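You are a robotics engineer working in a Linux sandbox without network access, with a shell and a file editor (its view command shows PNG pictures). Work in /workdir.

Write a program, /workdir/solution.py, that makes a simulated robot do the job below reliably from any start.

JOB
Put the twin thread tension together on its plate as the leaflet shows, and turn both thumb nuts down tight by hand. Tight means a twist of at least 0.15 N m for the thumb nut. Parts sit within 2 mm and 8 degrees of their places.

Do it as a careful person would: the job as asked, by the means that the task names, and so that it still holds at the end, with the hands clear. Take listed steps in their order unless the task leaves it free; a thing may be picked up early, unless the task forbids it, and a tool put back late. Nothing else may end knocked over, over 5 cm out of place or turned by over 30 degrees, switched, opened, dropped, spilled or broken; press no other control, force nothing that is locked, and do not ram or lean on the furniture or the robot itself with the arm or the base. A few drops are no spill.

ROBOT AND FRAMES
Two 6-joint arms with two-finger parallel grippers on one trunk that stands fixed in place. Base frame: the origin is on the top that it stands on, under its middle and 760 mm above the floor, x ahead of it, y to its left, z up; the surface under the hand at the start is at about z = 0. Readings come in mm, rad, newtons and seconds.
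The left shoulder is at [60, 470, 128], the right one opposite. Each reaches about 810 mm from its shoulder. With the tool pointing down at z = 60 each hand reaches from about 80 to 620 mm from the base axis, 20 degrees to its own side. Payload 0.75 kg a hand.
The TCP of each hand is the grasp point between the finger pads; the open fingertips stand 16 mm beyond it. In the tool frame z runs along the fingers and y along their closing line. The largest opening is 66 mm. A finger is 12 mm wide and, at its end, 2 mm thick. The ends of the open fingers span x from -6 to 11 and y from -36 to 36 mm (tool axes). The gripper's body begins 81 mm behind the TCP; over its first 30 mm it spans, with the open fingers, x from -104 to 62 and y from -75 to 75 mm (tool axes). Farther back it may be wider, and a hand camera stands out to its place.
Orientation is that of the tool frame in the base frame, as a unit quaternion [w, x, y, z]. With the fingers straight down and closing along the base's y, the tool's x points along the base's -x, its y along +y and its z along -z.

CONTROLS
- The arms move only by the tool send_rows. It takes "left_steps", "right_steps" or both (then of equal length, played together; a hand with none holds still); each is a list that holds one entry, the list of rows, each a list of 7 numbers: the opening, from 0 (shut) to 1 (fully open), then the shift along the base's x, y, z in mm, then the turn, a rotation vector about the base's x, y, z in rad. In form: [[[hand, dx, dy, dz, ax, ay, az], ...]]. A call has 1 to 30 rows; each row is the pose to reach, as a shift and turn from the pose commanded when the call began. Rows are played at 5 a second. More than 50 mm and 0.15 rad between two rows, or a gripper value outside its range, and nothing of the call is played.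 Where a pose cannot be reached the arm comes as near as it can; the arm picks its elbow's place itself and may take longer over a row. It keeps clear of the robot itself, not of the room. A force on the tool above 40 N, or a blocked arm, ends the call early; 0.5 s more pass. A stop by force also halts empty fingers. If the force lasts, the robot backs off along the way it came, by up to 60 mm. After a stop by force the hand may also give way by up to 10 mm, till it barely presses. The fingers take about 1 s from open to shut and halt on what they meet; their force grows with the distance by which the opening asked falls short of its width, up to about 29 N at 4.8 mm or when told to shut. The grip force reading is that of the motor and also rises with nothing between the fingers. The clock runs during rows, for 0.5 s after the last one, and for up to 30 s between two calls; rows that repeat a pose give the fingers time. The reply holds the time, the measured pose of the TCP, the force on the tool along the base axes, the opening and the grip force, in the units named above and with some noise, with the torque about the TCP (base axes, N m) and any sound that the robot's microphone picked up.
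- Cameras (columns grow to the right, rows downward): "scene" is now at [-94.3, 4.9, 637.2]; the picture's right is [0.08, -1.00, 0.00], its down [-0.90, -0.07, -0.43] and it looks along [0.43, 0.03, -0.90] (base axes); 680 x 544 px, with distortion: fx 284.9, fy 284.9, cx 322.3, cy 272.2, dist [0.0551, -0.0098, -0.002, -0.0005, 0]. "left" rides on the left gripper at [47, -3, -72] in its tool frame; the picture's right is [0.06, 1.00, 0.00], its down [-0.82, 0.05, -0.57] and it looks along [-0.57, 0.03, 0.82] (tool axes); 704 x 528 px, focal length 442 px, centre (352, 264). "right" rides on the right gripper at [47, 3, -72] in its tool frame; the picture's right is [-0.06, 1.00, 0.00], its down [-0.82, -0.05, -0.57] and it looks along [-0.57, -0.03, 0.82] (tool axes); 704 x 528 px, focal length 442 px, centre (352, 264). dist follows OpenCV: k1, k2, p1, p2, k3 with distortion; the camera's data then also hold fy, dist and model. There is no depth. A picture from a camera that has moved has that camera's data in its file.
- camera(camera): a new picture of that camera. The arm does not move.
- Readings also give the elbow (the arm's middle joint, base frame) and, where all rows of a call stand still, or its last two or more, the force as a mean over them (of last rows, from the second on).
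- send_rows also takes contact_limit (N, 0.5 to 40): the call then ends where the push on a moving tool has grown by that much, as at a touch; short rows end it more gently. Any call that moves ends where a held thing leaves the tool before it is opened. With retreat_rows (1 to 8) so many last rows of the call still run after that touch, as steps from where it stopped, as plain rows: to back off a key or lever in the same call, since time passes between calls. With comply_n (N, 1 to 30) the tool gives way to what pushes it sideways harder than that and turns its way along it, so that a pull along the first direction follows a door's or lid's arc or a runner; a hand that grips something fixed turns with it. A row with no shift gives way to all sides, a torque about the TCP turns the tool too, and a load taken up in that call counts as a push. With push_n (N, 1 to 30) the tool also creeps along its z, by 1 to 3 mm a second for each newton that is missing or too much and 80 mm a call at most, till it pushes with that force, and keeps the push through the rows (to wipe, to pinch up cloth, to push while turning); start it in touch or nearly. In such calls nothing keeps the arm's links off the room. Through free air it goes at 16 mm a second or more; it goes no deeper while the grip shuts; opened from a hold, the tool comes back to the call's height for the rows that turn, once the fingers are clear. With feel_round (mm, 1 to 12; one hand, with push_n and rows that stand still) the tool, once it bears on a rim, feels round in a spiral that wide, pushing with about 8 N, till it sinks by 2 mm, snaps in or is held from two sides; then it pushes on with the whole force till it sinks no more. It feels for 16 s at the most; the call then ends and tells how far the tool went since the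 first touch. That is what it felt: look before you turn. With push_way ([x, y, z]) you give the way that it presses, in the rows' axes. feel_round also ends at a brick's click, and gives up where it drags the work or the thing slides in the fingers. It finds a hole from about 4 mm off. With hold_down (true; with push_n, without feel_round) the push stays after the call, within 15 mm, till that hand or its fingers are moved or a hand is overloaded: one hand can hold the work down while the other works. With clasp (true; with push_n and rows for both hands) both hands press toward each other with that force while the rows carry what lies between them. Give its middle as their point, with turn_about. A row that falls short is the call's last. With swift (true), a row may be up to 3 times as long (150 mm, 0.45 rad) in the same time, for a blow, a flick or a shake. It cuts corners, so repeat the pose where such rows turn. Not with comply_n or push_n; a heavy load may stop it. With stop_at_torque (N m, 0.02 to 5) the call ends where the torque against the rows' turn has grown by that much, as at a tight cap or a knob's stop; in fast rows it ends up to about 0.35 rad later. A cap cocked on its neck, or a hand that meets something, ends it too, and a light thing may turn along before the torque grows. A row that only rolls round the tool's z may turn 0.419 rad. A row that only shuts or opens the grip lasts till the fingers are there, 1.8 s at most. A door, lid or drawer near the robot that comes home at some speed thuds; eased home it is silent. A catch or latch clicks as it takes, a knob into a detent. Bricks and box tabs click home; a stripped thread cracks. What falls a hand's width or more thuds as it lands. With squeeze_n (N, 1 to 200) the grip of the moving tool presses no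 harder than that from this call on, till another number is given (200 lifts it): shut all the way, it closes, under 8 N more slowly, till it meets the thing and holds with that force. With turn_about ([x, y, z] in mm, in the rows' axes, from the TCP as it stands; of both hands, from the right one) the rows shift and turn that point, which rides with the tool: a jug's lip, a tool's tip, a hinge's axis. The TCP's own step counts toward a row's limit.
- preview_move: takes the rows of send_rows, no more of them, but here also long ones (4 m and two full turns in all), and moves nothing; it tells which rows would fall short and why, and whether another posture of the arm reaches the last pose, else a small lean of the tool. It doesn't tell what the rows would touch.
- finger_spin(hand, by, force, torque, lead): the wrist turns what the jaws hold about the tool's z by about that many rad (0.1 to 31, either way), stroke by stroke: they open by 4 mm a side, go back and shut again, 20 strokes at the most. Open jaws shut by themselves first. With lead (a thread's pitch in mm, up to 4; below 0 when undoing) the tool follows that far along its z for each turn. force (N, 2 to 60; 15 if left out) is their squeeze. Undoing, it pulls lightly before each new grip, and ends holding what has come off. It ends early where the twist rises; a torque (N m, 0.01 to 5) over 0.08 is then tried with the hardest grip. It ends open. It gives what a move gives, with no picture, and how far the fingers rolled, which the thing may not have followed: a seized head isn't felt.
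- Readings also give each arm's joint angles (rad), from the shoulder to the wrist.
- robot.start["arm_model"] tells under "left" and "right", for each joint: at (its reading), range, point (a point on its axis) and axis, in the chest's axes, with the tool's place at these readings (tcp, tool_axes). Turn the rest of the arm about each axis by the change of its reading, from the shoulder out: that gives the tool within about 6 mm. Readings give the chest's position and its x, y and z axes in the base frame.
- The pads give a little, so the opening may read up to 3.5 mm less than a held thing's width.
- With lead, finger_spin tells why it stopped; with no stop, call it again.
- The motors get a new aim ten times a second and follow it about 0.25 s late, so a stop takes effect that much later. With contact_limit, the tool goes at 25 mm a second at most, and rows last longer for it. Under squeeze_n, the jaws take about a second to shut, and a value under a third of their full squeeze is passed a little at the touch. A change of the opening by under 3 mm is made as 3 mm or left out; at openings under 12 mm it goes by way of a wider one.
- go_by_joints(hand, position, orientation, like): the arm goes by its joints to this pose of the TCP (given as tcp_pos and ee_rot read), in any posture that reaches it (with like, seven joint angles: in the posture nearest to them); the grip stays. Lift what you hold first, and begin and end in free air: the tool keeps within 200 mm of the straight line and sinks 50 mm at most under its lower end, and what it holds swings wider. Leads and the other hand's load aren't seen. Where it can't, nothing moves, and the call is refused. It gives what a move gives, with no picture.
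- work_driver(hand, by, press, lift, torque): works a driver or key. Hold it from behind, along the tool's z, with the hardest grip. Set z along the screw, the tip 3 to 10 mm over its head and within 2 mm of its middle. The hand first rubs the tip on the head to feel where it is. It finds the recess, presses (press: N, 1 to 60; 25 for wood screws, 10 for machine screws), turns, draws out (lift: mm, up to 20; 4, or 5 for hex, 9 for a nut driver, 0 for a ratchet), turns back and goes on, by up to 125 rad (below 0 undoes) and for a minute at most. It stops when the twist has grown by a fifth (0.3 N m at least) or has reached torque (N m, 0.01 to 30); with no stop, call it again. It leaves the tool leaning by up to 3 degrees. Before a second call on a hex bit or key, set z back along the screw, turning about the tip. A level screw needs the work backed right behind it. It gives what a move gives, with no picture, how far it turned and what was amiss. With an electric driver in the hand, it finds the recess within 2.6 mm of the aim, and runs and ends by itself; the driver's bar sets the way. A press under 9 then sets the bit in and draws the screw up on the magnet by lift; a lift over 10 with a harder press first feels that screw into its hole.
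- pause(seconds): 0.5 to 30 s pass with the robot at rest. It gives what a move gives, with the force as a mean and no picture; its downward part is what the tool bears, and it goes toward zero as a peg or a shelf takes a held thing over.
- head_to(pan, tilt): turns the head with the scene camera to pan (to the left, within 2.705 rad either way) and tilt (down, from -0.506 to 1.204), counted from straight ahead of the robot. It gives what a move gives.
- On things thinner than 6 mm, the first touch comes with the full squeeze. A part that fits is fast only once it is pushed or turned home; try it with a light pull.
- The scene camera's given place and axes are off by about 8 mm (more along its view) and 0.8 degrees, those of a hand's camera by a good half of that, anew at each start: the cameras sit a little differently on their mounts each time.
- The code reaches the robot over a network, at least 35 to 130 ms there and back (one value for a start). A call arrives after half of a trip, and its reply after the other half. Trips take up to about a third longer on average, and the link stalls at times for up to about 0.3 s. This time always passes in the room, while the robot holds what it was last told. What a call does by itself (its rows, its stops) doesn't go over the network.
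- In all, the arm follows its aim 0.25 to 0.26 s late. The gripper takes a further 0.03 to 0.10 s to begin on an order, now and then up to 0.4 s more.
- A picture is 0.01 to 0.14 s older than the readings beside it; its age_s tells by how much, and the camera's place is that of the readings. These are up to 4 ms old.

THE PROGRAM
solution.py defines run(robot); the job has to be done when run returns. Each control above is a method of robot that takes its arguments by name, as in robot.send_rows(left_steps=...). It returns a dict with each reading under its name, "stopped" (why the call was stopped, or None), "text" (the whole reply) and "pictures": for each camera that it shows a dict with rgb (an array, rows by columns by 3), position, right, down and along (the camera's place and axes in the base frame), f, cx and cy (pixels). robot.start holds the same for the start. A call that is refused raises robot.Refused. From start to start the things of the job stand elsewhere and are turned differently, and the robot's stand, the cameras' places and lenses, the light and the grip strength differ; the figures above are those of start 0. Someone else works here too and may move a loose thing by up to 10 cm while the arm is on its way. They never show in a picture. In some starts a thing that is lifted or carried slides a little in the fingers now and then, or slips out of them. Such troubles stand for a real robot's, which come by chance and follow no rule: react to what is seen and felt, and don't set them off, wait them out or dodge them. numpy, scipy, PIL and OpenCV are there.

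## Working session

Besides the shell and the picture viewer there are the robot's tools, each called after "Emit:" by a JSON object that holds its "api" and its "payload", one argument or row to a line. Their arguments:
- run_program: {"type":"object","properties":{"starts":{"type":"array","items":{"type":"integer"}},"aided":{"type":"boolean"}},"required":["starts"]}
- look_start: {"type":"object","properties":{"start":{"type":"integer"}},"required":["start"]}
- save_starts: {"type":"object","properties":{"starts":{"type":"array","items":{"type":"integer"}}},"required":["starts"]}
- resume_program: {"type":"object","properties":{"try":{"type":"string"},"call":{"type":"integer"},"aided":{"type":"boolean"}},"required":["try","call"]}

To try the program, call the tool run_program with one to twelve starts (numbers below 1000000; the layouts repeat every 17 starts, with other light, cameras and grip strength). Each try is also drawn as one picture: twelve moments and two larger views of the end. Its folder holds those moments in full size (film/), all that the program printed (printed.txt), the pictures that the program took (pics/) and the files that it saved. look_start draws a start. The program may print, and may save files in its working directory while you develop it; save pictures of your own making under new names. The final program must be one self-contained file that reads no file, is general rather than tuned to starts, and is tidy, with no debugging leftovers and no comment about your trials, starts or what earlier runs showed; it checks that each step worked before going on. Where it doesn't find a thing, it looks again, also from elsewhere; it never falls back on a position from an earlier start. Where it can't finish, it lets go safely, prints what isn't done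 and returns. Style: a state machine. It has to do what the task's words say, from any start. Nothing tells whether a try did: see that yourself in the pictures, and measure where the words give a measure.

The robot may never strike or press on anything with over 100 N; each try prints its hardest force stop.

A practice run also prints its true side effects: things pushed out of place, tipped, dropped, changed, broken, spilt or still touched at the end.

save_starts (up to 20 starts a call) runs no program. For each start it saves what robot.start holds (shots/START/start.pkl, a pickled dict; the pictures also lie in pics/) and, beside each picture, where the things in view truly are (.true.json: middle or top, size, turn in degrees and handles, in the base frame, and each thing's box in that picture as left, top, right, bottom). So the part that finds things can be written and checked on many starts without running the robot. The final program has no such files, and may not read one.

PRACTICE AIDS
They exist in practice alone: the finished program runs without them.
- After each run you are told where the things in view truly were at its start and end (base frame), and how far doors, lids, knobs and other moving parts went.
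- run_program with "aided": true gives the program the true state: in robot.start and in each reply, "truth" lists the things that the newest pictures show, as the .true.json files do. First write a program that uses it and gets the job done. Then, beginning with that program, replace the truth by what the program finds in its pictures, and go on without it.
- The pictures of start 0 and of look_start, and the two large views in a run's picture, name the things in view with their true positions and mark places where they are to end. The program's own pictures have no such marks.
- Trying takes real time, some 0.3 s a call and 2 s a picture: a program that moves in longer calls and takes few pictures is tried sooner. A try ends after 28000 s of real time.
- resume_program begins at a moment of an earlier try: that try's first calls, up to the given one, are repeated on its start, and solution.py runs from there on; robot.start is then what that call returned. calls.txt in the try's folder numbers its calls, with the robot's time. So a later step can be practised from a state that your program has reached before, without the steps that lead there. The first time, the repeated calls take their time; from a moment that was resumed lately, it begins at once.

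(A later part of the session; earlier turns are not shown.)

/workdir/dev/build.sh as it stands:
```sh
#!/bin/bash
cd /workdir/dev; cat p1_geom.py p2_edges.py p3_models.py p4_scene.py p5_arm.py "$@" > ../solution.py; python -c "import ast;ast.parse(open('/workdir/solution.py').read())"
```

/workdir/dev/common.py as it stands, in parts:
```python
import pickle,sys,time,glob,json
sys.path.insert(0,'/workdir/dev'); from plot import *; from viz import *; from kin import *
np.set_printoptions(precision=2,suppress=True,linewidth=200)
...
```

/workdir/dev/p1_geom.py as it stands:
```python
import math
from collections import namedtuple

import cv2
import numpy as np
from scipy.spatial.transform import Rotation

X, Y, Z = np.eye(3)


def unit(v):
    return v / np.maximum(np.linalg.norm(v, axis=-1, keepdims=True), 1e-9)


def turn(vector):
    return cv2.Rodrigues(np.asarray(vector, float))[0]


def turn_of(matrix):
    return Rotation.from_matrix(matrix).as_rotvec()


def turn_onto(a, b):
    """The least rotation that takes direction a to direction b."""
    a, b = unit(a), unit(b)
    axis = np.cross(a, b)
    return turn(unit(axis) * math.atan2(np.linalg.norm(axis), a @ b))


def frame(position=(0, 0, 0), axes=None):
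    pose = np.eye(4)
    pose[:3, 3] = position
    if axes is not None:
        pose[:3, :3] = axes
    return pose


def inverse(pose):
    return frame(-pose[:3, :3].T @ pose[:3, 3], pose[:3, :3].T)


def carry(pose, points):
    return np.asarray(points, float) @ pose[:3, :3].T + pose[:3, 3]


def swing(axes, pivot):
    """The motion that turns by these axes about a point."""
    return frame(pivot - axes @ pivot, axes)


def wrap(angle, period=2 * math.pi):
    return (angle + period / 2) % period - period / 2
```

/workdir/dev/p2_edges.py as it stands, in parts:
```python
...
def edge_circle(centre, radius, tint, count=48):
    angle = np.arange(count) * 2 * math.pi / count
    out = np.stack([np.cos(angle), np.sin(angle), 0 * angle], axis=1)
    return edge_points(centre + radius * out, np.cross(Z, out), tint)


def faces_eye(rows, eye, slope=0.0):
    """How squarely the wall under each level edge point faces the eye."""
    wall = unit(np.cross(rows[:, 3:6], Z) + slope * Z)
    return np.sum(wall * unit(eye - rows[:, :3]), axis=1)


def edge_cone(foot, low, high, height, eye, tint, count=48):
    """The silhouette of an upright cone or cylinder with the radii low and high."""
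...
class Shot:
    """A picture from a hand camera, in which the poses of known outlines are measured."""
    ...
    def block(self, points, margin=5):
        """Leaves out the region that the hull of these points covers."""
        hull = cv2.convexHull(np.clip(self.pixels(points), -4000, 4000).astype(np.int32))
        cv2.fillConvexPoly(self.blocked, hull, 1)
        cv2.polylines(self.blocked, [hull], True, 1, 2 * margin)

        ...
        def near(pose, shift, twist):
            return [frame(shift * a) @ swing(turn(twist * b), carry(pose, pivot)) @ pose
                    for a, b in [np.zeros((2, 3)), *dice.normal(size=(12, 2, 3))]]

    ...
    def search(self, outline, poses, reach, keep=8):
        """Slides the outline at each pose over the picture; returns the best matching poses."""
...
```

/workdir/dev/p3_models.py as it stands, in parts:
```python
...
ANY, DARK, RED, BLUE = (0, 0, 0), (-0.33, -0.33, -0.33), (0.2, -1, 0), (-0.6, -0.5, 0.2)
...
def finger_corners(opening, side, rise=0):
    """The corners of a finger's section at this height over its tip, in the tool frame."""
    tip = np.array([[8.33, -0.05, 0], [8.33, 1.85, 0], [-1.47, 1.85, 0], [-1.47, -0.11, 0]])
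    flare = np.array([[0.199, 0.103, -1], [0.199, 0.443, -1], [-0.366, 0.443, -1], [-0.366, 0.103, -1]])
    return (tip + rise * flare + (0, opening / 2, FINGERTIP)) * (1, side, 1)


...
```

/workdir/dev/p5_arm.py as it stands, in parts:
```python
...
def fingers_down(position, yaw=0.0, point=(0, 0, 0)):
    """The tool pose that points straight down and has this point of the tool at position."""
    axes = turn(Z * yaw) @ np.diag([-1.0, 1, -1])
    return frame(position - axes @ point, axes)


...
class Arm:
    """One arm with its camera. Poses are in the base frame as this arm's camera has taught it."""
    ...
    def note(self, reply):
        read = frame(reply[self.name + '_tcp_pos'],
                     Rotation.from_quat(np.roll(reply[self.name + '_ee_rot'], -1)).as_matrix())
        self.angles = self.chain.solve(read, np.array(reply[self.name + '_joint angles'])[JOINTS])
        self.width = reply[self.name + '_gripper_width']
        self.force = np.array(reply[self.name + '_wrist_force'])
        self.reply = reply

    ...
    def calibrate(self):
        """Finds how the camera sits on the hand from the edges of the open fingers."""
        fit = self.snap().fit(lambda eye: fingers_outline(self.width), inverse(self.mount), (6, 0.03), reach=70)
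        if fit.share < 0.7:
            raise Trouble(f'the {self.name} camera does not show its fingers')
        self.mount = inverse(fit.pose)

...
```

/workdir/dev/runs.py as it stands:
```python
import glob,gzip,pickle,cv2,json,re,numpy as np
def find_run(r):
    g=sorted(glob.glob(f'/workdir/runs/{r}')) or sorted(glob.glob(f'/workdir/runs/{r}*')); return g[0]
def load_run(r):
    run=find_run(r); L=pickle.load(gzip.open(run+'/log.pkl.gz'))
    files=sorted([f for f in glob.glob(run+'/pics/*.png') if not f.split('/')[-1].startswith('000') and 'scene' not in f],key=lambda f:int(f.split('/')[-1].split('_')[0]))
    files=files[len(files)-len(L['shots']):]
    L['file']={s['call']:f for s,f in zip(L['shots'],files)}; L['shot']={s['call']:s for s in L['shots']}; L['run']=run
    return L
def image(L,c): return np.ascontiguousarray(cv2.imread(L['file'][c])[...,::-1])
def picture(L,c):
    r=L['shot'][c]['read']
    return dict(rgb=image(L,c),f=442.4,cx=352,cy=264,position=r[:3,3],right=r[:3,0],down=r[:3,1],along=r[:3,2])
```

```bash
cd /workdir; for s in 8 0; do grep "^[lr] \|start tilt\|allow" runs/011_start$s/printed.txt | cut -c1-150 | head -32; echo; done
```

```text
start tilt [-7.98966443 10.00757968]
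l park           cmd-meas [  0  -7  12   1 -14   0] q [ 942 -279 1888   -1 1542  941] at [220.5 249.8 221.7] T [0.16, 0.22, -0.05] None
l roll 1.5       cmd-meas [ 11  -5  10 -20 -24  10] q [ 932 -282 1890   19 1552 -568] at [217.8 251.2 221.8] T [-0.17, -0.23, 0.03] None
l roll 1.5       cmd-meas [  7  -7  21  -5 -43  -4] q [  936  -279  1880     5  1570 -2054] at [218.6 253.2 224.4] T [-0.2, 0.0, 0.04] None
l roll -3        cmd-meas [ 6 -5 11 -3 -9 12] q [ 936 -282 1889    4 1537  930] at [221.3 249.7 222.1] T [0.18, 0.14, -0.01] None
l roll 3         cmd-meas [  5  -4  21  -6 -44   1] q [  937  -283  1880     6  1572 -2059] at [217.7 253.5 225.2] T [-0.26, -0.09, 0.03] None
l roll -3        cmd-meas [ -1  -3  10   2 -13  -1] q [ 943 -283 1890   -1 1541  942] at [219.9 250.2 222.3] T [0.01, 0.11, -0.04] None
left joints allow a turn about the tool's z of: [4.014, -2.094]
l by joints      cmd-meas [-2 -4 -1  2 -1 -2] q [ 944 -282 1901   -1 1529  943] at [219.9 250.  218.6] T [0.24, 0.05, -0.04] None
l roll 1.5       cmd-meas [ 0 -3 -3  3  0 -7] q [ 943 -283 1904   -3 1528 -551] at [220.2 250.7 218.1] T [-0.04, 0.05, 0.03] None
l roll 1.5       cmd-meas [ -1  -4  -4   2  -1 -14] q [  944  -283  1905    -3  1528 -2044] at [219.8 250.6 217.9] T [-0.04, 0.02, 0.03] None
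l roll -3        cmd-meas [-1 -4 -5  0  2 -1] q [ 943 -282 1905    0 1526  942] at [219.6 250.1 217.4] T [-0.06, 0.08, -0.03] None
l roll 3         cmd-meas [ 2 -4 -6 -2  1 -5] q [  941  -283  1907     1  1526 -2053] at [219.7 250.6 217.3] T [-0.16, -0.24, 0.03] None
l roll -3        cmd-meas [ 0 -5 -5  0 -1  6] q [ 942 -282 1905    1 1529  935] at [219.5 250.5 217.3] T [0.11, 0.04, 0.0] None
l [220, 250, 160] cmd-meas [ 0 -2  1  0  1  6] q [ 942 -255 2075    1 1322  935] at [220.3 249.4 159.7] T [0.23, 0.12, -0.02] None
l [220, 250, 200] cmd-meas [  0 -23 -17  -2   9   5] q [ 941 -258 1980    3 1452  936] at [219.3 250.5 188.8] T [-0.22, -0.18, -0.08] None
l [150, 330, 190] cmd-meas [  0 -10   2  -2   0   0] q [ 999 -636 2260    3 1526  998] at [150.3 328.9 189. ] T [-0.16, -0.19, -0.02] None
l [150, 330, 100] cmd-meas [ 0  3  1  0 -4  2] q [ 999 -572 2526    1 1188  997] at [149.7 330.4 100.7] T [0.26, 0.15, -0.02] None
l [150, 330, 140] cmd-meas [  2 -13 -16  -1   4   2] q [ 997 -608 2432    2 1342  996] at [148.3 332.9 133.4] T [-0.21, -0.2, 0.0] None
l [220, 370, 200] cmd-meas [-4  2 -8 -2 -4 -4] q [ 563 -569 2191    2 1531  562] at [217.  370.5 197.9] T [-0.21, -0.23, 0.04] None
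start tilt [-7.99173627 -8.00773574]
r park           cmd-meas [ 2 -9  5  0 -7  2] q [ 940 -278 1895    1 1535  939] at [ 220.8 -249.9  219.2] T [-0.23, 0.29, 0.07] None
r roll -1.5      cmd-meas [ 12 -10   8 -18 -19  11] q [ 931 -277 1892   18 1548 -569] at [ 218.9 -250.7  219.8] T [0.26, -0.26, -0.06] None
r roll -1.5      cmd-meas [  6  -9  22  -6 -40  -5] q [  937  -278  1878     6  1568 -2053] at [ 218.7 -252.2  224.2] T [0.23, -0.11, -0.04] None
r roll 3         cmd-meas [ 0 -6  6  2 -6  2] q [ 942 -281 1894   -1 1535  939] at [ 220.7 -249.8  220.3] T [-0.12, -0.05, 0.05] None
r roll -3        cmd-meas [  7  -9  21  -5 -42   1] q [  936  -278  1880     4  1569 -2059] at [ 218.9 -253.   224. ] T [0.13, 0.03, -0.04] None
r roll 3         cmd-meas [  2  -9  10  -1 -10   2] q [ 940 -278 1890    2 1538  939] at [ 220.8 -249.3  220.6] T [-0.18, 0.29, 0.0] None
right joints allow a turn about the tool's z of: [2.094, -4.014]
r by joints      cmd-meas [ 2 -8  1 -2 -4  2] q [ 940 -279 1900    2 1532  939] at [ 220.1 -250.1  218.1] T [-0.26, 0.08, -0.03] None
r roll -1.5      cmd-meas [ 1 -7 -1  0 -2 -6] q [ 941 -280 1901    0 1531 -552] at [ 220.2 -250.3  217.8] T [-0.19, 0.2, -0.05] None
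r roll -1.5      cmd-meas [ 0 -8  0  1 -5 -8] q [  942  -279  1901    -2  1532 -2050] at [ 220.1 -250.4  217.6] T [-0.13, 0.07, -0.05] None
r roll 3         cmd-meas [ 0 -7 -3 -2 -2  8] q [ 942 -279 1903    2 1530  933] at [ 219.6 -250.   217.3] T [-0.15, -0.02, 0.02] None

start tilt [-5.99388612  6.00588589]
l park           cmd-meas [ -5 -12  10   3 -15  -6] q [ 946 -274 1891   -2 1543  946] at [219.4 249.3 219.5] T [0.22, 0.23, -0.03] None
l roll 1.5       cmd-meas [ 11 -11   7 -17 -13   5] q [ 930 -275 1894   17 1541 -564] at [219.6 249.8 219.1] T [-0.29, -0.13, 0.0] None
l roll 1.5       cmd-meas [  8 -11   8  -6 -29  -1] q [  933  -276  1893     5  1556 -2059] at [218.9 253.1 219.5] T [-0.21, -0.09, 0.03] None
l roll -3        cmd-meas [ -2 -10   2   5  -6  -2] q [ 943 -277 1898   -4 1534  943] at [220.4 250.2 218.1] T [0.12, 0.16, -0.01] None
l roll 3         cmd-meas [  7  -7   8  -6 -28  -2] q [  935  -279  1893     6  1555 -2058] at [218.5 252.9 220.3] T [-0.14, -0.07, 0.04] None
l roll -3        cmd-meas [ 1 -9  2 -2 -5  3] q [ 940 -278 1898    2 1533  937] at [220.2        249.8        218.40000001] T [-0.09, 0.01, -0.01] Non
left joints allow a turn about the tool's z of: [4.014, -2.094]
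l by joints      cmd-meas [ 0 -7  1  1 -3  2] q [ 942 -279 1900   -1 1530  939] at [220.3 249.9 218.3] T [0.2, 0.21, 0.01] None
l roll 1.5       cmd-meas [ 0 -8  1  2 -3 -1] q [ 941 -278 1900   -2 1531 -558] at [220.5 250.1 218. ] T [0.19, 0.21, -0.01] None
l roll 1.5       cmd-meas [ 0 -9  1  1 -5 -1] q [  942  -278  1900    -2  1532 -2059] at [220.1 250.1 217.8] T [0.06, -0.04, 0.04] None
l roll -3        cmd-meas [ 0 -9 -2  1 -4  0] q [ 941 -278 1903    0 1531  940] at [219.8 250.4 217. ] T [0.02, 0.03, -0.03] None
l roll 3         cmd-meas [ 0 -8 -3  3 -1 -5] q [  942  -279  1904    -4  1528 -2054] at [220.3 250.4 216.8] T [-0.08, 0.02, 0.04] None
l roll -3        cmd-meas [ 1 -8 -4 -1 -1  5] q [ 940 -278 1904    1 1529  935] at [220.1 250.3 216.6] T [-0.2, -0.19, -0.01] None
l [220, 250, 160] cmd-meas [-1  0  1  0 -9  1] q [ 942 -257 2075    0 1332  939] at [219.1 251.1 160.5] T [0.28, 0.13, -0.09] None
l [220, 250, 200] cmd-meas [  2 -23 -14  -1   2   2] q [ 939 -258 1977    2 1459  938] at [219.3 251.4 189.5] T [-0.23, -0.25, -0.02] None
l [150, 330, 190] cmd-meas [ 11 -19  -1  -1   8  13] q [ 987 -627 2265    2 1518  984] at [152.7 328.9 186.4] T [-0.23, -0.21, 0.01] None
l [150, 330, 100] cmd-meas [ 2  5  3 -1 -6  5] q [ 996 -573 2524    2 1190  992] at [150.  330.3 101.6] T [0.3, 0.15, -0.03] None
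l [150, 330, 140] cmd-meas [  2 -23 -11   0   5   4] q [ 996 -597 2428    1 1341  993] at [149.3 331.6 133.1] T [-0.21, -0.22, 0.02] None
l [220, 370, 200] cmd-meas [ -1   3 -13   0   3  -1] q [ 559 -570 2196    0 1524  558] at [217.8 371.2 196.7] T [-0.15, -0.31, 0.03] None
start tilt [ -7.98966443 -10.00757968]
r park           cmd-meas [  3   4  14   2 -22   4] q [ 939 -290 1886   -2 1549  936] at [ 219.9 -252.1  225.4] T [-0.18, 0.05, -0.01] None
r roll -1.5      cmd-meas [ 16   6  14 -20 -31  14] q [ 926 -292 1886   20 1559 -573] at [ 218.1 -253.1  225.9] T [0.25, -0.25, -0.04] None
r roll -1.5      cmd-meas [  3  -4  31  -4 -58  -3] q [  939  -282  1870     4  1585 -2055] at [ 217.2 -253.8  228.2] T [0.19, -0.07, -0.03] None
r roll 3         cmd-meas [  1  -1  17  -1 -21   7] q [ 941 -284 1883    2 1549  934] at [ 219.7 -250.4  224.8] T [-0.2, 0.26, -0.01] None
r roll -3        cmd-meas [  3  -7  33  -5 -56  -3] q [  938  -279  1867     5  1583 -2056] at [ 217.8 -252.8  228.2] T [0.26, -0.13, 0.0] None
r roll 3         cmd-meas [  3  -1  18  -2 -21   5] q [ 938 -285 1882    3 1549  935] at [ 220.2 -250.5  225.2] T [-0.17, 0.18, -0.02] None
right joints allow a turn about the tool's z of: [2.094, -4.014]
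r by joints      cmd-meas [ 0 -2  2  2 -6  0] q [ 941 -284 1898   -1 1534  940] at [ 220.1 -250.7  220. ] T [-0.24, 0.26, 0.03] None
r roll -1.5      cmd-meas [ 2 -3 -4 -2 -1 -5] q [ 940 -283 1904    1 1529 -554] at [ 219.8 -250.7  217.9] T [-0.21, 0.21, -0.05] None
r roll -1.5      cmd-meas [ 1 -4 -5 -2  0 -6] q [  941  -283  1905     1  1527 -2053] at [ 219.4 -250.4  217.6] T [-0.1, 0.16, -0.04] None
r roll 3         cmd-meas [ 3 -5 -5 -3  0  9] q [ 939 -281 1905    4 1528  932] at [ 219.7 -250.6  217.4] T [0.08, -0.19, 0.05] None
```

```bash
cd /workdir; python - <<'E'
import json,glob,numpy as np
for s in range(17):
    t=json.load(open(glob.glob(f'shots/{s}/pics/*scene.true.json')[0]))
    t=t if isinstance(t,list) else t.get('things',t)
    if s==0: print(t[0])
    out=[]
    for o in t:
        if o['name'] in('thumb nut','peg board','leaflet'):
            m=np.array(o.get('middle',o.get('top'))); d=np.hypot(m[0]-60,abs(m[1])-470)
            out.append(f"{o['name'][:3]} {m[0]:.0f},{m[1]:.0f}"+(f" ({d:.0f})" if o['name']!='leaflet' else f" {o.get('turn',0)}"))
    print(s,' | '.join(out))
E
cat > dev/e10.py <<'E'


def run(robot):
    for name, side in (('right', -1),):
        a = Arm(robot, name, side)
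        cmd = fingers_down(np.array([220, side * 370, 200.]))
        a.note(robot.go_by_joints(hand=name, position=cmd[:3, 3].tolist(), orientation=[0, 0, 1, 0], like=a.reply[name + '_joint angles']))
        for place in ([50, 341], [100, 365], [170, 443], [29, 330], [60, 320], [90, 90], [40, 110]):
            p = np.array([place[0], side * place[1], 19.])
            for lean in (0, 0.15, 0.3):
                line = ''
                for yaw in np.arange(-3, 2.1, 0.25) * side:
                    g = fingers_down(p, yaw)
                    g = swing(turn(-lean * unit(np.cross(p - a.chain.shoulder, Z))), p) @ g
                    rr = []
                    for h in (frame(Z * 180) @ g, frame(Z * 100) @ g, frame(Z * 50) @ g, g):
                        rr.append([0.7, *(h[:3, 3] - cmd[:3, 3]), *turn_of(h[:3, :3] @ cmd[:3, :3].T)])
                    t = robot.preview_move(**{name + '_steps': [np.array(rr).tolist()]})
                    if not line and not lean: print({k: v for k, v in t.items() if k != 'pictures'})
                    t = t['text']
                    line += '.' if 'every row' in t else ('B' if 'body' in t else 'J' if 'at its end' in t else 'X') if 'row 4' in t else '?'
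                print(place, lean, line)
E
dev/build.sh e10.py
```

```text
{'name': 'felt pad', 'centre': [163.0, 237.0, 24.0], 'size': [34.0, 34.0, 4.0], 'yaw': -92.0, 'tilt': 0, 'foot_top_z': [22.0, 26.0], 'box': [229, 278, 244, 292]}Traceback (most recent call last):
  File "<stdin>", line 9, in <module>
IndexError: too many indices for array: array is 0-dimensional, but 1 were indexed
```

Emit:
{"api": "run_program", "payload": {
  "starts": [8]
}}

```text
start 8: the program ran to its end; ended at 34 s after 442 calls; force stops 0; side effects: none; picture: runs/012_start8/film.png
truly, at the start (base frame, mm): felt pad middle [235.0, 109.0, 24.0], turned -73.0 degrees; tension disc middle [215.0, 176.0, 24.0], turned -73.0 degrees; tension disc middle [302.0, 130.0, 24.0], turned -73.0 degrees; tension spring middle [282.0, 197.0, 33.0], turned -73.0 degrees; felt pad middle [295.0, -336.0, 24.0], turned -86.0 degrees; tension disc middle [220.0, -271.0, 24.0], turned -86.0 degrees; tension disc middle [290.0, -266.0, 24.0], turned -86.0 degrees; tension spring middle [225.0, -340.0, 33.0], turned -86.0 degrees; thumb nut middle [220.0, 267.0, 8.0], turned 21.0 degrees; thumb nut middle [50.0, -341.0, 8.0], turned 36.0 degrees; leaflet middle [475.0, -107.0, 133.0], turned -84.0 degrees; peg board middle [259.0, 153.0, 14.0], turned -73.0 degrees; peg board middle [257.0, -303.0, 14.0], turned -86.0 degrees
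truly, at the end (base frame, mm): felt pad middle [235.0, 109.0, 24.0], turned -73.0 degrees; tension disc middle [215.0, 176.0, 24.0], turned -73.0 degrees; tension disc middle [302.0, 130.0, 24.0], turned -73.0 degrees; tension spring middle [282.0, 197.0, 33.0], turned -73.0 degrees; felt pad middle [295.0, -336.0, 24.0], turned -86.0 degrees; tension disc middle [220.0, -271.0, 24.0], turned -86.0 degrees; tension disc middle [290.0, -266.0, 24.0], turned -86.0 degrees; tension spring middle [225.0, -340.0, 33.0], turned -86.0 degrees; thumb nut middle [220.0, 267.0, 8.0], turned 21.0 degrees; thumb nut middle [50.0, -341.0, 8.0], turned 36.0 degrees; peg board middle [257.0, -303.0, 14.0], turned -86.0 degrees; peg board middle [259.0, 153.0, 14.0], turned -73.0 degrees; leaflet middle [475.0, -107.0, 133.0], turned -84.0 degrees; large red heel lift middle [237.0, -730.0, 23.0], turned -90.0 degrees; leaflet middle [449.0, -740.0, 133.0], turned -90.0 degrees
0 ??????BB?????????????
[50, 341] 0.15 ?????B.B?????????B???
[50, 341] 0.3 ??????..?????????.???
{'stopped': None, 'text': "right hand would fall short: row 3, 4 (row 3: the arm would meet the robot's body; short by 37.0 mm and 0.0 rad; no clear posture reaches the last pose from here)", 'right hand would fall short': "row 3, 4 (row 3: the arm would meet the robot's body; short by 37.0 mm and 0.0 rad; no clear posture reaches the last pose from here)"}
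[100, 365] 0 ?????????????????????
[100, 365] 0.15 ?????????????????????
[100, 365] 0.3 ?????????????????????
{'stopped': None, 'text': "right hand would fall short: row 3, 4 (row 3: the arm would meet the robot's body; short by 34.0 mm and 0.0 rad; no clear posture reaches the last pose from here)", 'right hand would fall short': "row 3, 4 (row 3: the arm would meet the robot's body; short by 34.0 mm and 0.0 rad; no clear posture reaches the last pose from here)"}
[170, 443] 0 ?????????????????????
[170, 443] 0.15 ?????????????????????
[170, 443] 0.3 ?????????????????????
{'stopped': None, 'text': "right hand would fall short: row 3, 4 (row 3: the arm would meet the robot's body; short by 37.0 mm and 0.0 rad; no clear posture reaches the last pose from here)", 'right hand would fall short': "row 3, 4 (row 3: the arm would meet the robot's body; short by 37.0 mm and 0.0 rad; no clear posture reaches the last pose from here)"}
[29, 330] 0 ????B..B????????BB???
[29, 330] 0.15 ???B...B????????..???
[29, 330] 0.3 ???.....???????B..???
{'stopped': None, 'text': "right hand would fall short: row 3, 4 (row 3: the arm would meet the robot's body; short by 22.0 mm and 0.0 rad; no clear posture reaches the last pose from here; it does with the tool turned by [-0.419, -0.314, 0.0] rad about the base axes)", 'right hand would fall short': "row 3, 4 (row 3: the arm would meet the robot's body; short by 22.0 mm and 0.0 rad; no clear posture reaches the last pose from here; it does with the tool turned by [-0.419, -0.314, 0.0] rad about the base axes)"}
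[60, 320] 0 ????B...BB??????BBB??
[60, 320] 0.15 ???BB....BB?????B..??
[60, 320] 0.3 ???B......B??BBB...??
{'stopped': None, 'text': 'every row is in reach', 'every row is in reach': ''}
[90, 90] 0 ...................??
[90, 90] 0.15 .BBB...............??
[90, 90] 0.3 B??B...............??
{'stopped': None, 'text': 'every row is in reach', 'every row is in reach': ''}
[40, 110] 0 ...??B............???
[40, 110] 0.15 B.????...BBBB.....???
[40, 110] 0.3 B?????B.BBBBBB..BB???
```

```bash
cd /workdir; python - <<'E'
import json,glob,numpy as np
for s in range(17):
    t=json.load(open(glob.glob(f'shots/{s}/pics/*scene.true.json')[0]))
    t=t if isinstance(t,list) else t.get('things',t)
    out=[]
    for o in t:
        if o['name'] in('thumb nut','peg board','leaflet'):
            m=np.array(o['centre']); d=np.hypot(m[0]-60,abs(m[1])-470)
            out.append(f"{o['name'][:3]} {m[0]:.0f},{m[1]:.0f}"+(f" ({d:.0f})" if o['name']!='leaflet' else f" {o.get('yaw',0)}"))
    print(s,' | '.join(out))
E
grep "^\[" runs/012_start8/printed.txt | head -3
```

```text
0 thu 133,111 (366) | thu 153,-292 (201) | lea 457,20 -99.0 | peg 220,-158 (351) | peg 199,271 (243)
1 thu 154,27 (453) | thu 286,-247 (317) | lea 478,22 -81.0 | peg 163,-241 (251) | peg 130,146 (331) | lea 399,-690 -90.0
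2 thu 77,86 (384) | thu 188,-410 (141) | lea 497,4 -80.0 | peg 278,-300 (276) | peg 259,175 (356)
3 thu 305,90 (452) | thu 142,-218 (265) | peg 260,-117 (406) | peg 251,295 (259) | lea 496,93 -96.0
4 thu 183,79 (410) | thu 248,-397 (202) | lea 537,-21 -77.0 | peg 200,-146 (353) | peg 178,265 (237)
5 thu 301,305 (292) | thu 93,-340 (134) | peg 310,180 (383) | lea 525,36 -94.0 | peg 291,-247 (321)
6 thu 288,151 (392) | thu 305,-343 (276) | lea 451,-21 -97.0 | peg 121,212 (265) | peg 178,-187 (307)
7 thu 29,294 (179) | thu 89,-217 (255) | lea 479,141 -84.0 | peg 243,-225 (306) | peg 187,254 (251)
8 thu 220,267 (258) | thu 50,-341 (129) | lea 475,-107 -84.0 | peg 259,153 (374) | peg 257,-303 (258)
9 thu 29,159 (313) | thu 258,-358 (227) | peg 228,230 (293) | lea 462,31 -84.0 | peg 168,-200 (291)
10 thu 322,235 (352) | thu 195,-374 (166) | lea 499,-140 -103.0 | peg 209,191 (316) | peg 244,-260 (279)
11 thu 147,299 (192) | thu 310,-380 (266) | lea 537,-117 -78.0 | peg 183,-254 (249) | peg 169,124 (363)
12 thu 119,259 (219) | thu 46,-283 (188) | peg 285,-251 (314) | peg 246,162 (360) | lea 521,-34 -102.0
13 thu 162,123 (362) | thu 68,-247 (223) | peg 287,-164 (381) | lea 521,83 -96.0 | peg 261,289 (270)
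14 thu 274,430 (218) | thu 165,-346 (162) | lea 489,-60 -79.0 | peg 210,-207 (303) | peg 99,240 (233)
15 thu 185,309 (204) | thu 258,-376 (219) | lea 507,-86 -92.0 | peg 222,195 (319) | peg 157,-246 (244)
16 thu 126,179 (298) | thu 208,-443 (150) | lea 537,-139 -81.0 | peg 239,195 (328) | peg 153,-100 (382)
[50, 341] 0 ??????BB?????????????
[50, 341] 0.15 ?????B.B?????????B???
[50, 341] 0.3 ??????..?????????.???
```

```bash
cd /workdir; cat > dev/e10.py <<'E'


def run(robot):
    import re, time
    for name, side in (('right', -1),):
        a = Arm(robot, name, side)
        cmd = fingers_down(np.array([220, side * 370, 200.]))
        a.note(robot.go_by_joints(hand=name, position=cmd[:3, 3].tolist(), orientation=[0, 0, 1, 0], like=a.reply[name + '_joint angles']))
        out = open('scan.txt', 'w')
        for place in ([50, 341], [50, 351], [93, 340], [188, 410], [208, 443], [165, 346], [29, 294], [29, 159], [77, 86]):
            p = np.array([place[0], side * place[1], 19.]); r = p - a.chain.shoulder; radial = math.atan2(r[1], r[0])
            for lean in (0, 0.15, 0.3, 0.45, 0.6):
                line = ''
                for yaw in radial + np.array([-1.6, -1.2, -0.8, -0.6, -0.4, -0.2, 0, 0.2, 0.4, 0.6, 0.8, 1.2, 1.6]):
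                    g = fingers_down(p, yaw) @ frame(axes=turn(Y * lean))
                    rr = []
                    for h in (frame(Z * 180) @ g, frame(Z * 100) @ g, frame(Z * 50) @ g, g):
                        rr.append([0.7, *(h[:3, 3] - cmd[:3, 3]), *turn_of(h[:3, :3] @ cmd[:3, :3].T)])
                    t = robot.preview_move(**{name + '_steps': [np.array(rr).tolist()]})['text']
                    m = re.search(r'short: row ([\d, ]+) \(row \d: (.*?)short by ([\d.]+) mm', t)
                    line += '      .  ' if not m else f"{m[1].replace(', ', ''):>5s}{'B' if 'body' in m[2] else 'J' if 'end' in m[2] else 'X'}{float(m[3]):<3.0f}"
                print(place, f'{lean:4.2f}', np.round((frame(-p) @ g)[:3, 2], 1), line, file=out)
E
dev/build.sh e10.py
```

```text
(no output)
```

Emit:
{"api": "run_program", "payload": {
  "starts": [8]
}}

```text
start 8: the program ran to its end; ended at 44 s after 586 calls; force stops 0; side effects: none; picture: runs/013_start8/film.png
truly, at the start (base frame, mm): felt pad middle [235.0, 109.0, 24.0], turned -73.0 degrees; tension disc middle [215.0, 176.0, 24.0], turned -73.0 degrees; tension disc middle [302.0, 130.0, 24.0], turned -73.0 degrees; tension spring middle [282.0, 197.0, 33.0], turned -73.0 degrees; felt pad middle [295.0, -336.0, 24.0], turned -86.0 degrees; tension disc middle [220.0, -271.0, 24.0], turned -86.0 degrees; tension disc middle [290.0, -266.0, 24.0], turned -86.0 degrees; tension spring middle [225.0, -340.0, 33.0], turned -86.0 degrees; thumb nut middle [220.0, 267.0, 8.0], turned 21.0 degrees; thumb nut middle [50.0, -341.0, 8.0], turned 36.0 degrees; leaflet middle [475.0, -107.0, 133.0], turned -84.0 degrees; peg board middle [259.0, 153.0, 14.0], turned -73.0 degrees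; peg board middle [257.0, -303.0, 14.0], turned -86.0 degrees
truly, at the end (base frame, mm): felt pad middle [235.0, 109.0, 24.0], turned -73.0 degrees; tension disc middle [215.0, 176.0, 24.0], turned -73.0 degrees; tension disc middle [302.0, 130.0, 24.0], turned -73.0 degrees; tension spring middle [282.0, 197.0, 33.0], turned -73.0 degrees; felt pad middle [295.0, -336.0, 24.0], turned -86.0 degrees; tension disc middle [220.0, -271.0, 24.0], turned -86.0 degrees; tension disc middle [290.0, -266.0, 24.0], turned -86.0 degrees; tension spring middle [225.0, -340.0, 33.0], turned -86.0 degrees; thumb nut middle [220.0, 267.0, 8.0], turned 21.0 degrees; thumb nut middle [50.0, -341.0, 8.0], turned 36.0 degrees; peg board middle [257.0, -303.0, 14.0], turned -86.0 degrees; peg board middle [259.0, 153.0, 14.0], turned -73.0 degrees; leaflet middle [475.0, -107.0, 133.0], turned -84.0 degrees; large red heel lift middle [237.0, -730.0, 23.0], turned -90.0 degrees; leaflet middle [449.0, -740.0, 133.0], turned -90.0 degrees
```

```bash
cd /workdir; cat runs/013_start8/scan.txt
```

```text
[50, 341] 0.00 [ 0.  0. -1.]    34B39    34B39    34B39    34B36     4B42     4B21     4B30    34B23    34B36    34B36    34B38    34B38  1234J65 
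[50, 341] 0.15 [ 0.1  0.  -1. ]    34B40    34B40    34B38    34B36     4B25       .        .     34B33    34B35    34B36    34B38    34B38  1234J69 
[50, 341] 0.30 [ 0.3  0.  -1. ]    34B39    34B39    34B38    34B35       .        .        .     34B32    34B35    34B37    34B38    34B37  1234J71 
[50, 341] 0.45 [ 0.4  0.  -0.9]    34B39    34B38    34B38    34B34       .        .        .     34B30    34B35    34B36    34B38    34B36  1234J75 
[50, 341] 0.60 [ 0.6  0.1 -0.8]    34B37    34B37    34B37    34B34    34B21       .        .     34B30    34B35    34B36    34B37    34B36  1234J78 
[50, 351] 0.00 [ 0.  0. -1.]    34B39    34B39    34B39    34B39    34B36     4B43    34B35    34B35    34B36    34B37    34B38    34B37  1234J63 
[50, 351] 0.15 [ 0.1  0.  -1. ]    34B40    34B40    34B39    34B38    34B36     4B23    34B35    34B35    34B36    34B37    34B38    34B37  1234J67 
[50, 351] 0.30 [ 0.3  0.  -1. ]    34B39    34B39    34B38    34B38    34B35       .     34B34    34B35    34B36    34B37    34B38    34B37  1234J70 
[50, 351] 0.45 [ 0.4  0.  -0.9]    34B39    34B38    34B38    34B38    34B35    34B28    34B33    34B35    34B36    34B36    34B38    34B36  1234J73 
[50, 351] 0.60 [ 0.6  0.1 -0.8]    34B37    34B37    34B37    34B38    34B33    34B28    34B33    34B34    34B35    34B36    34B37    34B36  1234J77 
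[93, 340] 0.00 [ 0.  0. -1.]    34B39    34B34    34B34    34B26    34B14     4B28       .      4B32    34B16    34B34    34B36    34B38    34B36 
[93, 340] 0.15 [ 0.1 -0.  -1. ]    34B39    34B36    34B32    34B31    34B9        .        .      4B19    34B14    34B34    34B35    34B38    34B36 
[93, 340] 0.30 [ 0.3 -0.1 -1. ]    34B39    34B35    34B31    34B30     4B22       .        .        .      4B23    34B33    34B35    34B38    34B35 
[93, 340] 0.45 [ 0.4 -0.1 -0.9]    34B39    34B34    34B31    34B30    34B26       .        .        .     34B30    34B31    34B35    34B37    34B31 
[93, 340] 0.60 [ 0.6 -0.1 -0.8]    34B37    34B33    34B33    34B29    34B24       .        .        .     34B29    34B31    34B35    34B37    34B31 
[188, 410] 0.00 [ 0.  0. -1.]    34B34    34B34    34B34    34B15     4B28       .        .      4B27    34B11    34B34    34B32    34B31    34B31 
[188, 410] 0.15 [ 0.1 -0.1 -1. ]    34B34    34B34    34B33    34B13     4B12       .        .        .      4B45    34B32    34B32    34B32    34B31 
[188, 410] 0.30 [ 0.1 -0.3 -1. ]    34B34    34B34    34B31    34B30       .        .        .        .     34B28    34B31    34B32    34B31    34B31 
[188, 410] 0.45 [ 0.2 -0.4 -0.9]    34B32    34B33    34B31    34B27       .        .        .        .     34B27    34B30    34B32    34B31    34B31 
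[188, 410] 0.60 [ 0.3 -0.5 -0.8]    34B31    34B32    34B30    34B26       .        .        .        .     34B26    34B30    34B31    34B30    34B30 
[208, 443] 0.00 [ 0.  0. -1.]    34B22    34B20     4B53     4B42     4B27       .        .        .      4B26    34B5     34B19    34B23    34B21 
[208, 443] 0.15 [ 0.  -0.1 -1. ]    34B21    34B19     4B48     4B28       .        .        .        .        .      4B47    34B17    34B22    34B21 
[208, 443] 0.30 [ 0.1 -0.3 -1. ]    34B21    34B19     4B40       .        .        .        .        .        .      4B20    34B16    34B21    34B21 
[208, 443] 0.45 [ 0.1 -0.4 -0.9]    34B20    34B25     4B19       .        .        .        .        .        .        .     34B15    34B21    34B18 
[208, 443] 0.60 [ 0.1 -0.6 -0.8]    34B21    34B24       .        .        .        .        .        .        .        .     34B24    34B20    34B19 
[165, 346] 0.00 [ 0.  0. -1.]    34B6     34B5      4B42     4B27       .        .        .        .        .        .      4B24    34B4     34B4  
[165, 346] 0.15 [ 0.1 -0.1 -1. ]    34B7      4B51     4B30       .        .        .        .        .        .        .        .      4B50     4B51 
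[165, 346] 0.30 [ 0.2 -0.2 -1. ]    34B11     4B48     4B16       .        .        .        .        .        .        .        .      4B44     4B50 
[165, 346] 0.45 [ 0.3 -0.3 -0.9]    34B13     4B45       .        .        .        .        .        .        .        .        .      4B33     4B48 
[165, 346] 0.60 [ 0.4 -0.4 -0.8]    34B14     4B48       .        .        .        .        .        .        .        .        .        .      4B47 
[29, 294] 0.00 [ 0.  0. -1.]       .      4B24       .        .        .        .        .        .        .        .        .        .   1234J82 
[29, 294] 0.15 [ 0.1  0.  -1. ]     4B3        .        .        .        .        .        .        .        .        .        .        .   1234J85 
[29, 294] 0.30 [ 0.3  0.1 -1. ]     4B3        .        .        .        .        .        .        .        .        .        .        .   1234J88 
[29, 294] 0.45 [ 0.4  0.1 -0.9]     4B3        .        .        .        .        .        .        .        .        .        .        .   1234J91 
[29, 294] 0.60 [ 0.6  0.1 -0.8]     4B3        .        .        .        .        .        .        .        .        .        .        .   1234J95 
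[29, 159] 0.00 [ 0.  0. -1.]       .        .        .        .        .        .        .        .        .        .        .        .   1234J123
[29, 159] 0.15 [ 0.1  0.  -1. ]       .        .        .        .        .        .        .        .        .        .        .        .   1234J127
[29, 159] 0.30 [ 0.3  0.  -1. ]       .        .        .        .        .      4B6      4B12     4B8        .        .        .        .   1234J131
[29, 159] 0.45 [ 0.4  0.1 -0.9]       .        .        .        .        .      4B36    34B41   234B41   234B30       .        .        .   1234J134
[29, 159] 0.60 [ 0.6  0.1 -0.8]       .        .        .        .      4B5     34B10   234B26  1234B4   1234B4        .        .        .   1234J138
[77, 86] 0.00 [ 0.  0. -1.]       .        .        .        .        .        .        .        .        .      4B14     4B42       .        .  
[77, 86] 0.15 [ 0.1 -0.  -1. ]       .        .        .        .        .        .        .        .      4B3     34B6    234B6    234B12       .  
[77, 86] 0.30 [ 0.3 -0.  -1. ]       .        .        .        .      4B9      4B3        .        .      4B21    34B36   234B59   234B81       .  
[77, 86] 0.45 [ 0.4 -0.  -0.9]       .        .        .        .      4B15     4B24     4B9        .      4B31   234B9   1234B6   1234B19     4B12 
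[77, 86] 0.60 [ 0.6 -0.  -0.8]       .        .        .        .      4B22     4B34     4B44     4B22     4B47   234B25  1234B15  1234B31     4B47 
```

```bash
cd /workdir; cat dev/calib.py; python dev/show.py 009_start0 72 77 91 --crop 250,110,470,330 -s 2.5 -c 3 --raw -o /tmp/b.png; python dev/show.py 009_start0 72 77 91 --crop 250,110,470,330 -s 2.5 -c 3 -o /tmp/c.png; python - <<'E'
import cv2,numpy as np
b=cv2.imread('/tmp/b.png'); c=cv2.imread('/tmp/c.png')
b=(255*(b/255.)**0.6).astype(np.uint8)
cv2.imwrite('/tmp/a.png',np.vstack([b,c]))
E
grep -h -o '"name": "thumb nut"[^}]*' shots/0/pics/*scene.true.json | head -2; python -c "
import json,glob
for o in json.load(open(glob.glob('/workdir/shots/0/pics/*scene.true.json')[0])):
    if o['name'] in ('thumb nut','leaflet','tension spring','tension disc'): print(o)"
```

```text
from scipy.spatial import cKDTree
def calibrate(views, outline, G, free, iters=8, reaches=(5,4,3,3,2.5,2,2,2), slack=(15,0.08), gprior=3.0):
    """views: list of [shot, pose, kwargs]; outline(eye,G,**kw)"""
    G=dict(G)
    for it in range(iters):
        reach=reaches[min(it,len(reaches)-1)]
        H=np.eye(len(free))/gprior**2; b=np.zeros(len(free)); tot=0; ss=0; ng=0
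        for v in views:
            s,T,kw=v[:3]
            o=lambda e:outline(e,G,**kw)
            T=s.refine(o,T,v[1],slack,T[:3,3],(reach,reach)).pose; v[1]=T
            pts,px,n,t=s.lay(o,T); ok=s.clear(px); pts,px,n,t=pts[ok],px[ok],n[ok],t[ok]
            off,st=s.steps(px,n,t,reach)
            w=np.clip((st-3)/25,0,1)/(1+(off/max(reach/2.5,0.7))**2)**2
            flat=(px-s.centre)/s.f
            pull=np.column_stack([n,-np.sum(n*flat,axis=1)])*s.f/pts[:,2:]
            Jp=np.hstack([pull,np.cross(pts-T[:3,3],pull)])
            Jg=np.zeros((len(px),len(free)))
            for k,name in enumerate(free):
                G2=dict(G); h=0.02; G2[name]+=h
                _,p2,n2,_=s.lay(lambda e:outline(e,G2,**kw),T)
                d,j=cKDTree(np.c_[p2,3*n2]).query(np.c_[px,3*n])
                Jg[:,k]=np.where(d<8,np.clip(np.sum(unit(n2[j]+n)*(p2[j]-px),axis=1)/h,-12,12),0)
            A=Jp.T*w@Jp+np.diag(np.repeat(slack,3)**-2.); B=Jp.T*w@Jg
            H+=Jg.T*w@Jg-B.T@np.linalg.solve(A,B); b+=Jg.T*w@off-B.T@np.linalg.solve(A,Jp.T*w@off)
            g=(abs(off)<1.2)&(st>5); tot+=len(off); ng+=g.sum(); ss+=(off[g]**2).sum()
        d=np.linalg.solve(H,b)
        for k,name in enumerate(free): G[name]+=d[k]
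        print(it,round(ng/tot,3),round((ss/ng)**.5,3),{k:round(float(G[k]),2) for k in free})
    print('sd',dict(zip(free,np.round(np.sqrt(np.diag(np.linalg.inv(H)))*0.5,3).tolist())))
    return G
"name": "thumb nut", "centre": [133.0, 111.0, 8.0], "size": [29.0, 29.0, 15.0], "yaw": 0.0, "tilt": 0, "foot_top_z": [0.0, 15.0], "box": [282, 295, 295, 308]
"name": "thumb nut", "centre": [153.0, -292.0, 8.0], "size": [29.0, 29.0, 15.0], "yaw": 61.0, "tilt": 0, "foot_top_z": [0.0, 15.0], "box": [455, 294, 470, 308]Traceback (most recent call last):
  File "<string>", line 4, in <module>
    if o['name'] in ('thumb nut','leaflet','tension spring','tension disc'): print(o)
       ~^^^^^^^^
TypeError: string indices must be integers, not 'str'
```

View /tmp/a.png

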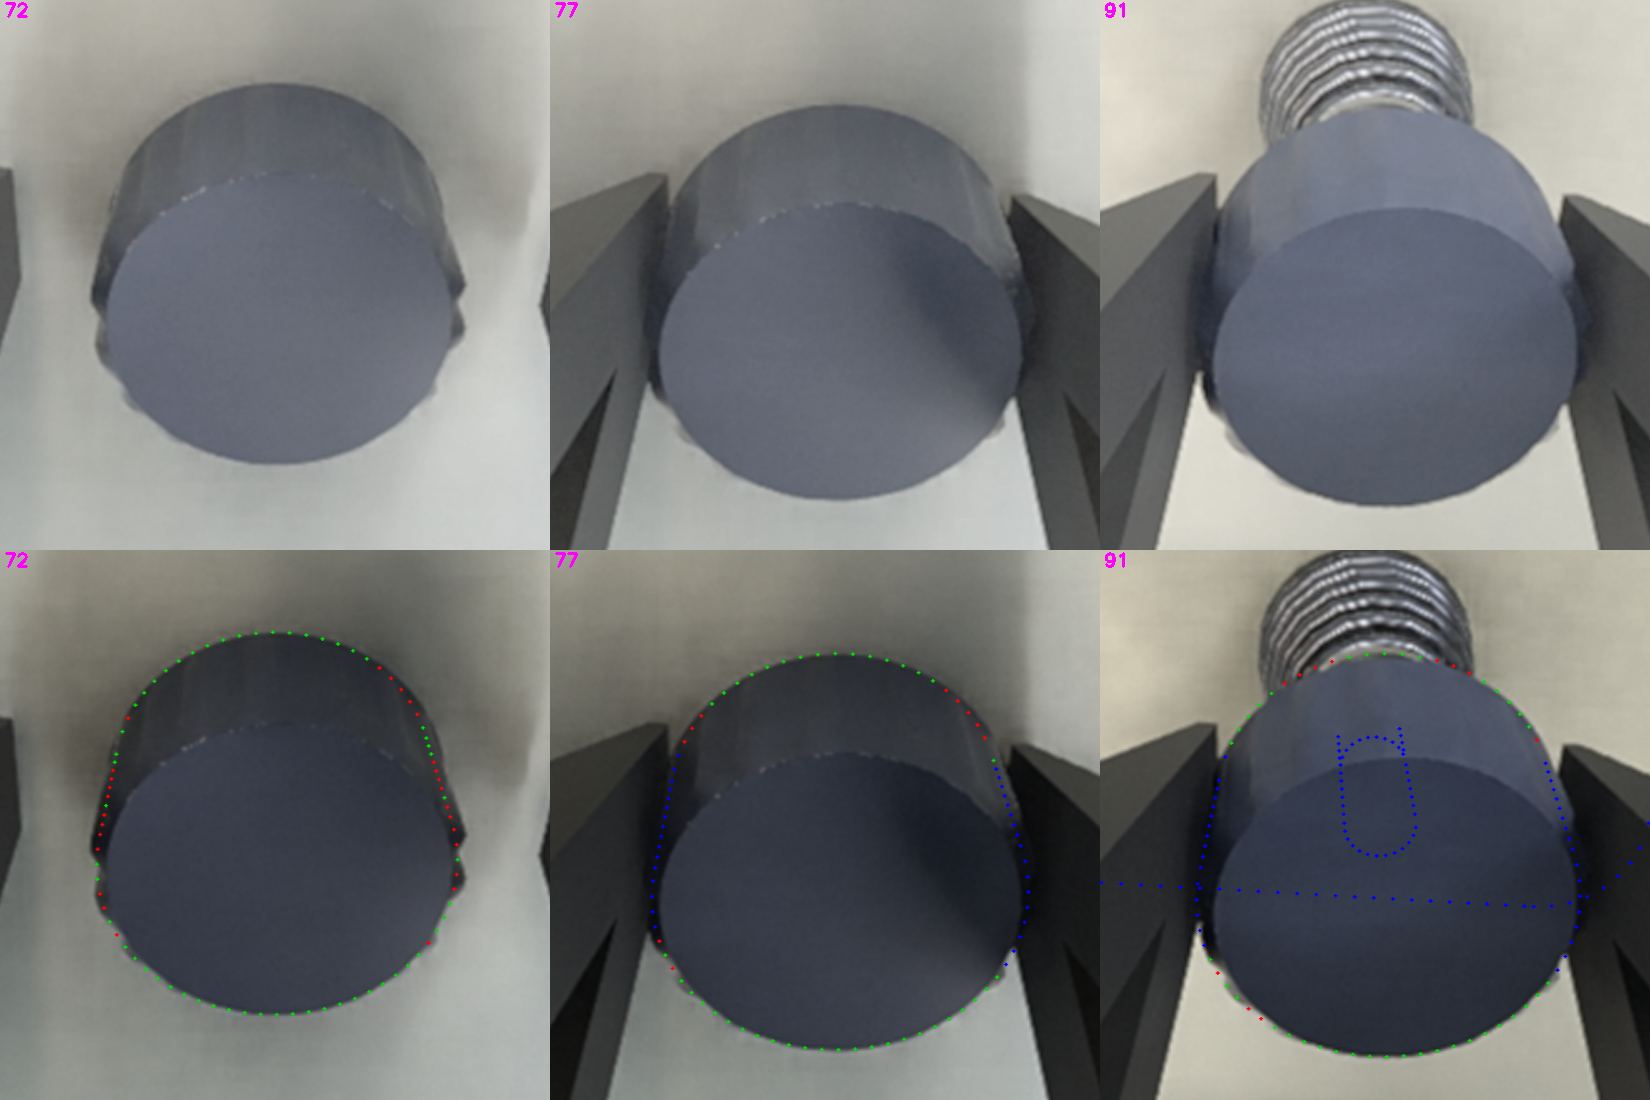

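```bash
cd /workdir/dev; cat common.py; cat > /tmp/cn.py <<'E'
import sys; sys.path.insert(0,'/workdir/dev')
for f in ('p1_geom','p2_edges','p3_models','calib'): exec(open(f'/workdir/dev/{f}.py').read())
from runs import *
np.set_printoptions(precision=2,suppress=True,linewidth=200)
def outline(e,G):
    top=edge_circle(G['h']*Z,G['rt'],BLUE,64); f=faces_eye(top,e)
    far=top[f<-0.35]; near=top[f>0.1]; near[:,7:]=0
    low=edge_circle(np.zeros(3),G['rl'],BLUE,64); low=low[faces_eye(low,e)>0.25]
    side=edge_cone(np.zeros(3),G['rs'],G['rs'],G['h']-2,e,BLUE); side=side[(side[:,2]>0.01)&(side[:,2]<G['h']-2.01)]
    return np.vstack([far,near,low,side])
views=[];meta=[]
for run,calls in (('009_start0',(68,72,77,80,83,91,93,99)),('009_start8',(64,68,73,76,83,87,89,91,95))):
    L=load_run(run)
    for c in calls:
        fs=[f for f in L['fits'] if f['call']==c]
        s=Shot(picture(L,c)); sh=L['shot'][c]
        for side in (1,-1): s.block(carry(inverse(sh['mount']),np.vstack([finger_corners(sh['width'],side,r) for r in (0,70)])))
        views.append([s,fs[0]['T'],{}]); meta.append((run,c,fs,sh))
G=calibrate(views,outline,dict(h=15,rt=13.4,rl=13.8,rs=14.1),['rt','rl','rs'],iters=10)
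for v,(run,c,fs,sh) in zip(views,meta):
    T=v[1]; g=sh['mount']@T
    out=f"{run} {c} grip {g[:3,3]} tilt {g[:2,2]*57.3}"
    if len(fs)>1: p=inverse(fs[1]['T'])@T; out+=f" on plate {p[:3,3]-[0,36,88.4]} {p[:2,2]*57.3}"
    else: out+=f" z {(sh['pose']@g)[2,3]:.2f}"
    print(out)
E
python /tmp/cn.py
```

```text
import pickle,sys,time,glob,json
sys.path.insert(0,'/workdir/dev'); from plot import *; from viz import *; from kin import *
np.set_printoptions(precision=2,suppress=True,linewidth=200)
def darkmask(s):
    dark=(s.rgb.max(axis=2)<62)&(np.ptp(s.rgb,axis=2)<14); dark=cv2.morphologyEx(dark.astype(np.uint8),cv2.MORPH_OPEN,np.ones((5,5))); s.blocked=cv2.dilate(dark,np.ones((15,15)))
from runs import *
0 0.82 0.48 {'rt': 13.26, 'rl': 14.16, 'rs': 14.47}
1 0.878 0.351 {'rt': 13.27, 'rl': 14.38, 'rs': 14.63}
2 0.892 0.336 {'rt': 13.38, 'rl': 14.58, 'rs': 14.79}
3 0.894 0.335 {'rt': 13.45, 'rl': 14.7, 'rs': 14.88}
4 0.894 0.337 {'rt': 13.54, 'rl': 14.83, 'rs': 14.99}
5 0.898 0.341 {'rt': 13.63, 'rl': 14.98, 'rs': 15.1}
6 0.897 0.34 {'rt': 13.69, 'rl': 15.07, 'rs': 15.17}
7 0.897 0.34 {'rt': 13.73, 'rl': 15.12, 'rs': 15.22}
8 0.894 0.332 {'rt': 13.77, 'rl': 15.17, 'rs': 15.25}
9 0.893 0.33 {'rt': 13.77, 'rl': 15.16, 'rs': 15.25}
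sd {'rt': 0.191, 'rl': 0.281, 'rs': 0.214}
009_start0 68 grip [ 2.18  1.03 61.61] tilt [ 1.85 -1.33] z -6.71
009_start0 72 grip [-2.   -0.28 25.42] tilt [ 0.03 -1.02] z -4.90
009_start0 77 grip [-1.99  0.41 20.78] tilt [-0.06 -0.43] z -4.82
009_start0 80 grip [-1.94  0.37 20.77] tilt [ 0.07 -0.03] on plate [ 0.01 -1.01 25.17] [ 1.79 -0.4 ]
009_start0 83 grip [-1.87  0.37 20.71] tilt [-0.08 -0.17] on plate [1.43 1.51 4.16] [ 0.31 -1.36]
009_start0 91 grip [-1.63  0.14 19.56] tilt [-0.03  2.24] on plate [ 2.29  0.78 -6.07] [0.56 0.18]
009_start0 93 grip [-1.61  0.15 19.47] tilt [-0.02  2.35] on plate [ 2.25  0.79 -6.06] [0.55 0.24]
009_start0 99 grip [-1.51  0.12 19.11] tilt [-0.    2.71] on plate [ 2.17  0.83 -5.97] [0.68 0.31]
009_start8 64 grip [ 0.1  -6.42 54.05] tilt [ 1.82 -0.33] z -6.32
009_start8 68 grip [-3.1   0.33 24.29] tilt [ 1.29 -1.84] z -5.16
009_start8 73 grip [-2.27  0.5  21.38] tilt [ 0.53 -1.27] z -5.04
009_start8 76 grip [-2.16  0.37 21.19] tilt [ 0.51 -0.31] on plate [ 3.26  1.53 16.45] [-0.09 -0.15]
009_start8 83 grip [-2.06  0.33 21.09] tilt [ 0.33 -0.27] on plate [2.25 0.51 4.13] [ 0.83 -0.06]
009_start8 87 grip [-1.93  0.3  20.99] tilt [ 0.02 -0.25] on plate [ 1.52  0.02 -2.41] [ 1.6  -0.22]
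009_start8 89 grip [-1.33  0.22 20.37] tilt [-0.84 -0.14] on plate [ 1.38  0.96 -4.26] [ 2.48 -0.72]
009_start8 91 grip [-1.56  0.27 20.58] tilt [-0.53 -0.4 ] on plate [ 2.04  0.41 -5.79] [ 2.08 -0.87]
009_start8 95 grip [-1.67  0.12 20.2 ] tilt [0.96 0.75] on plate [ 2.19  0.04 -6.69] [0.84 0.23]
```

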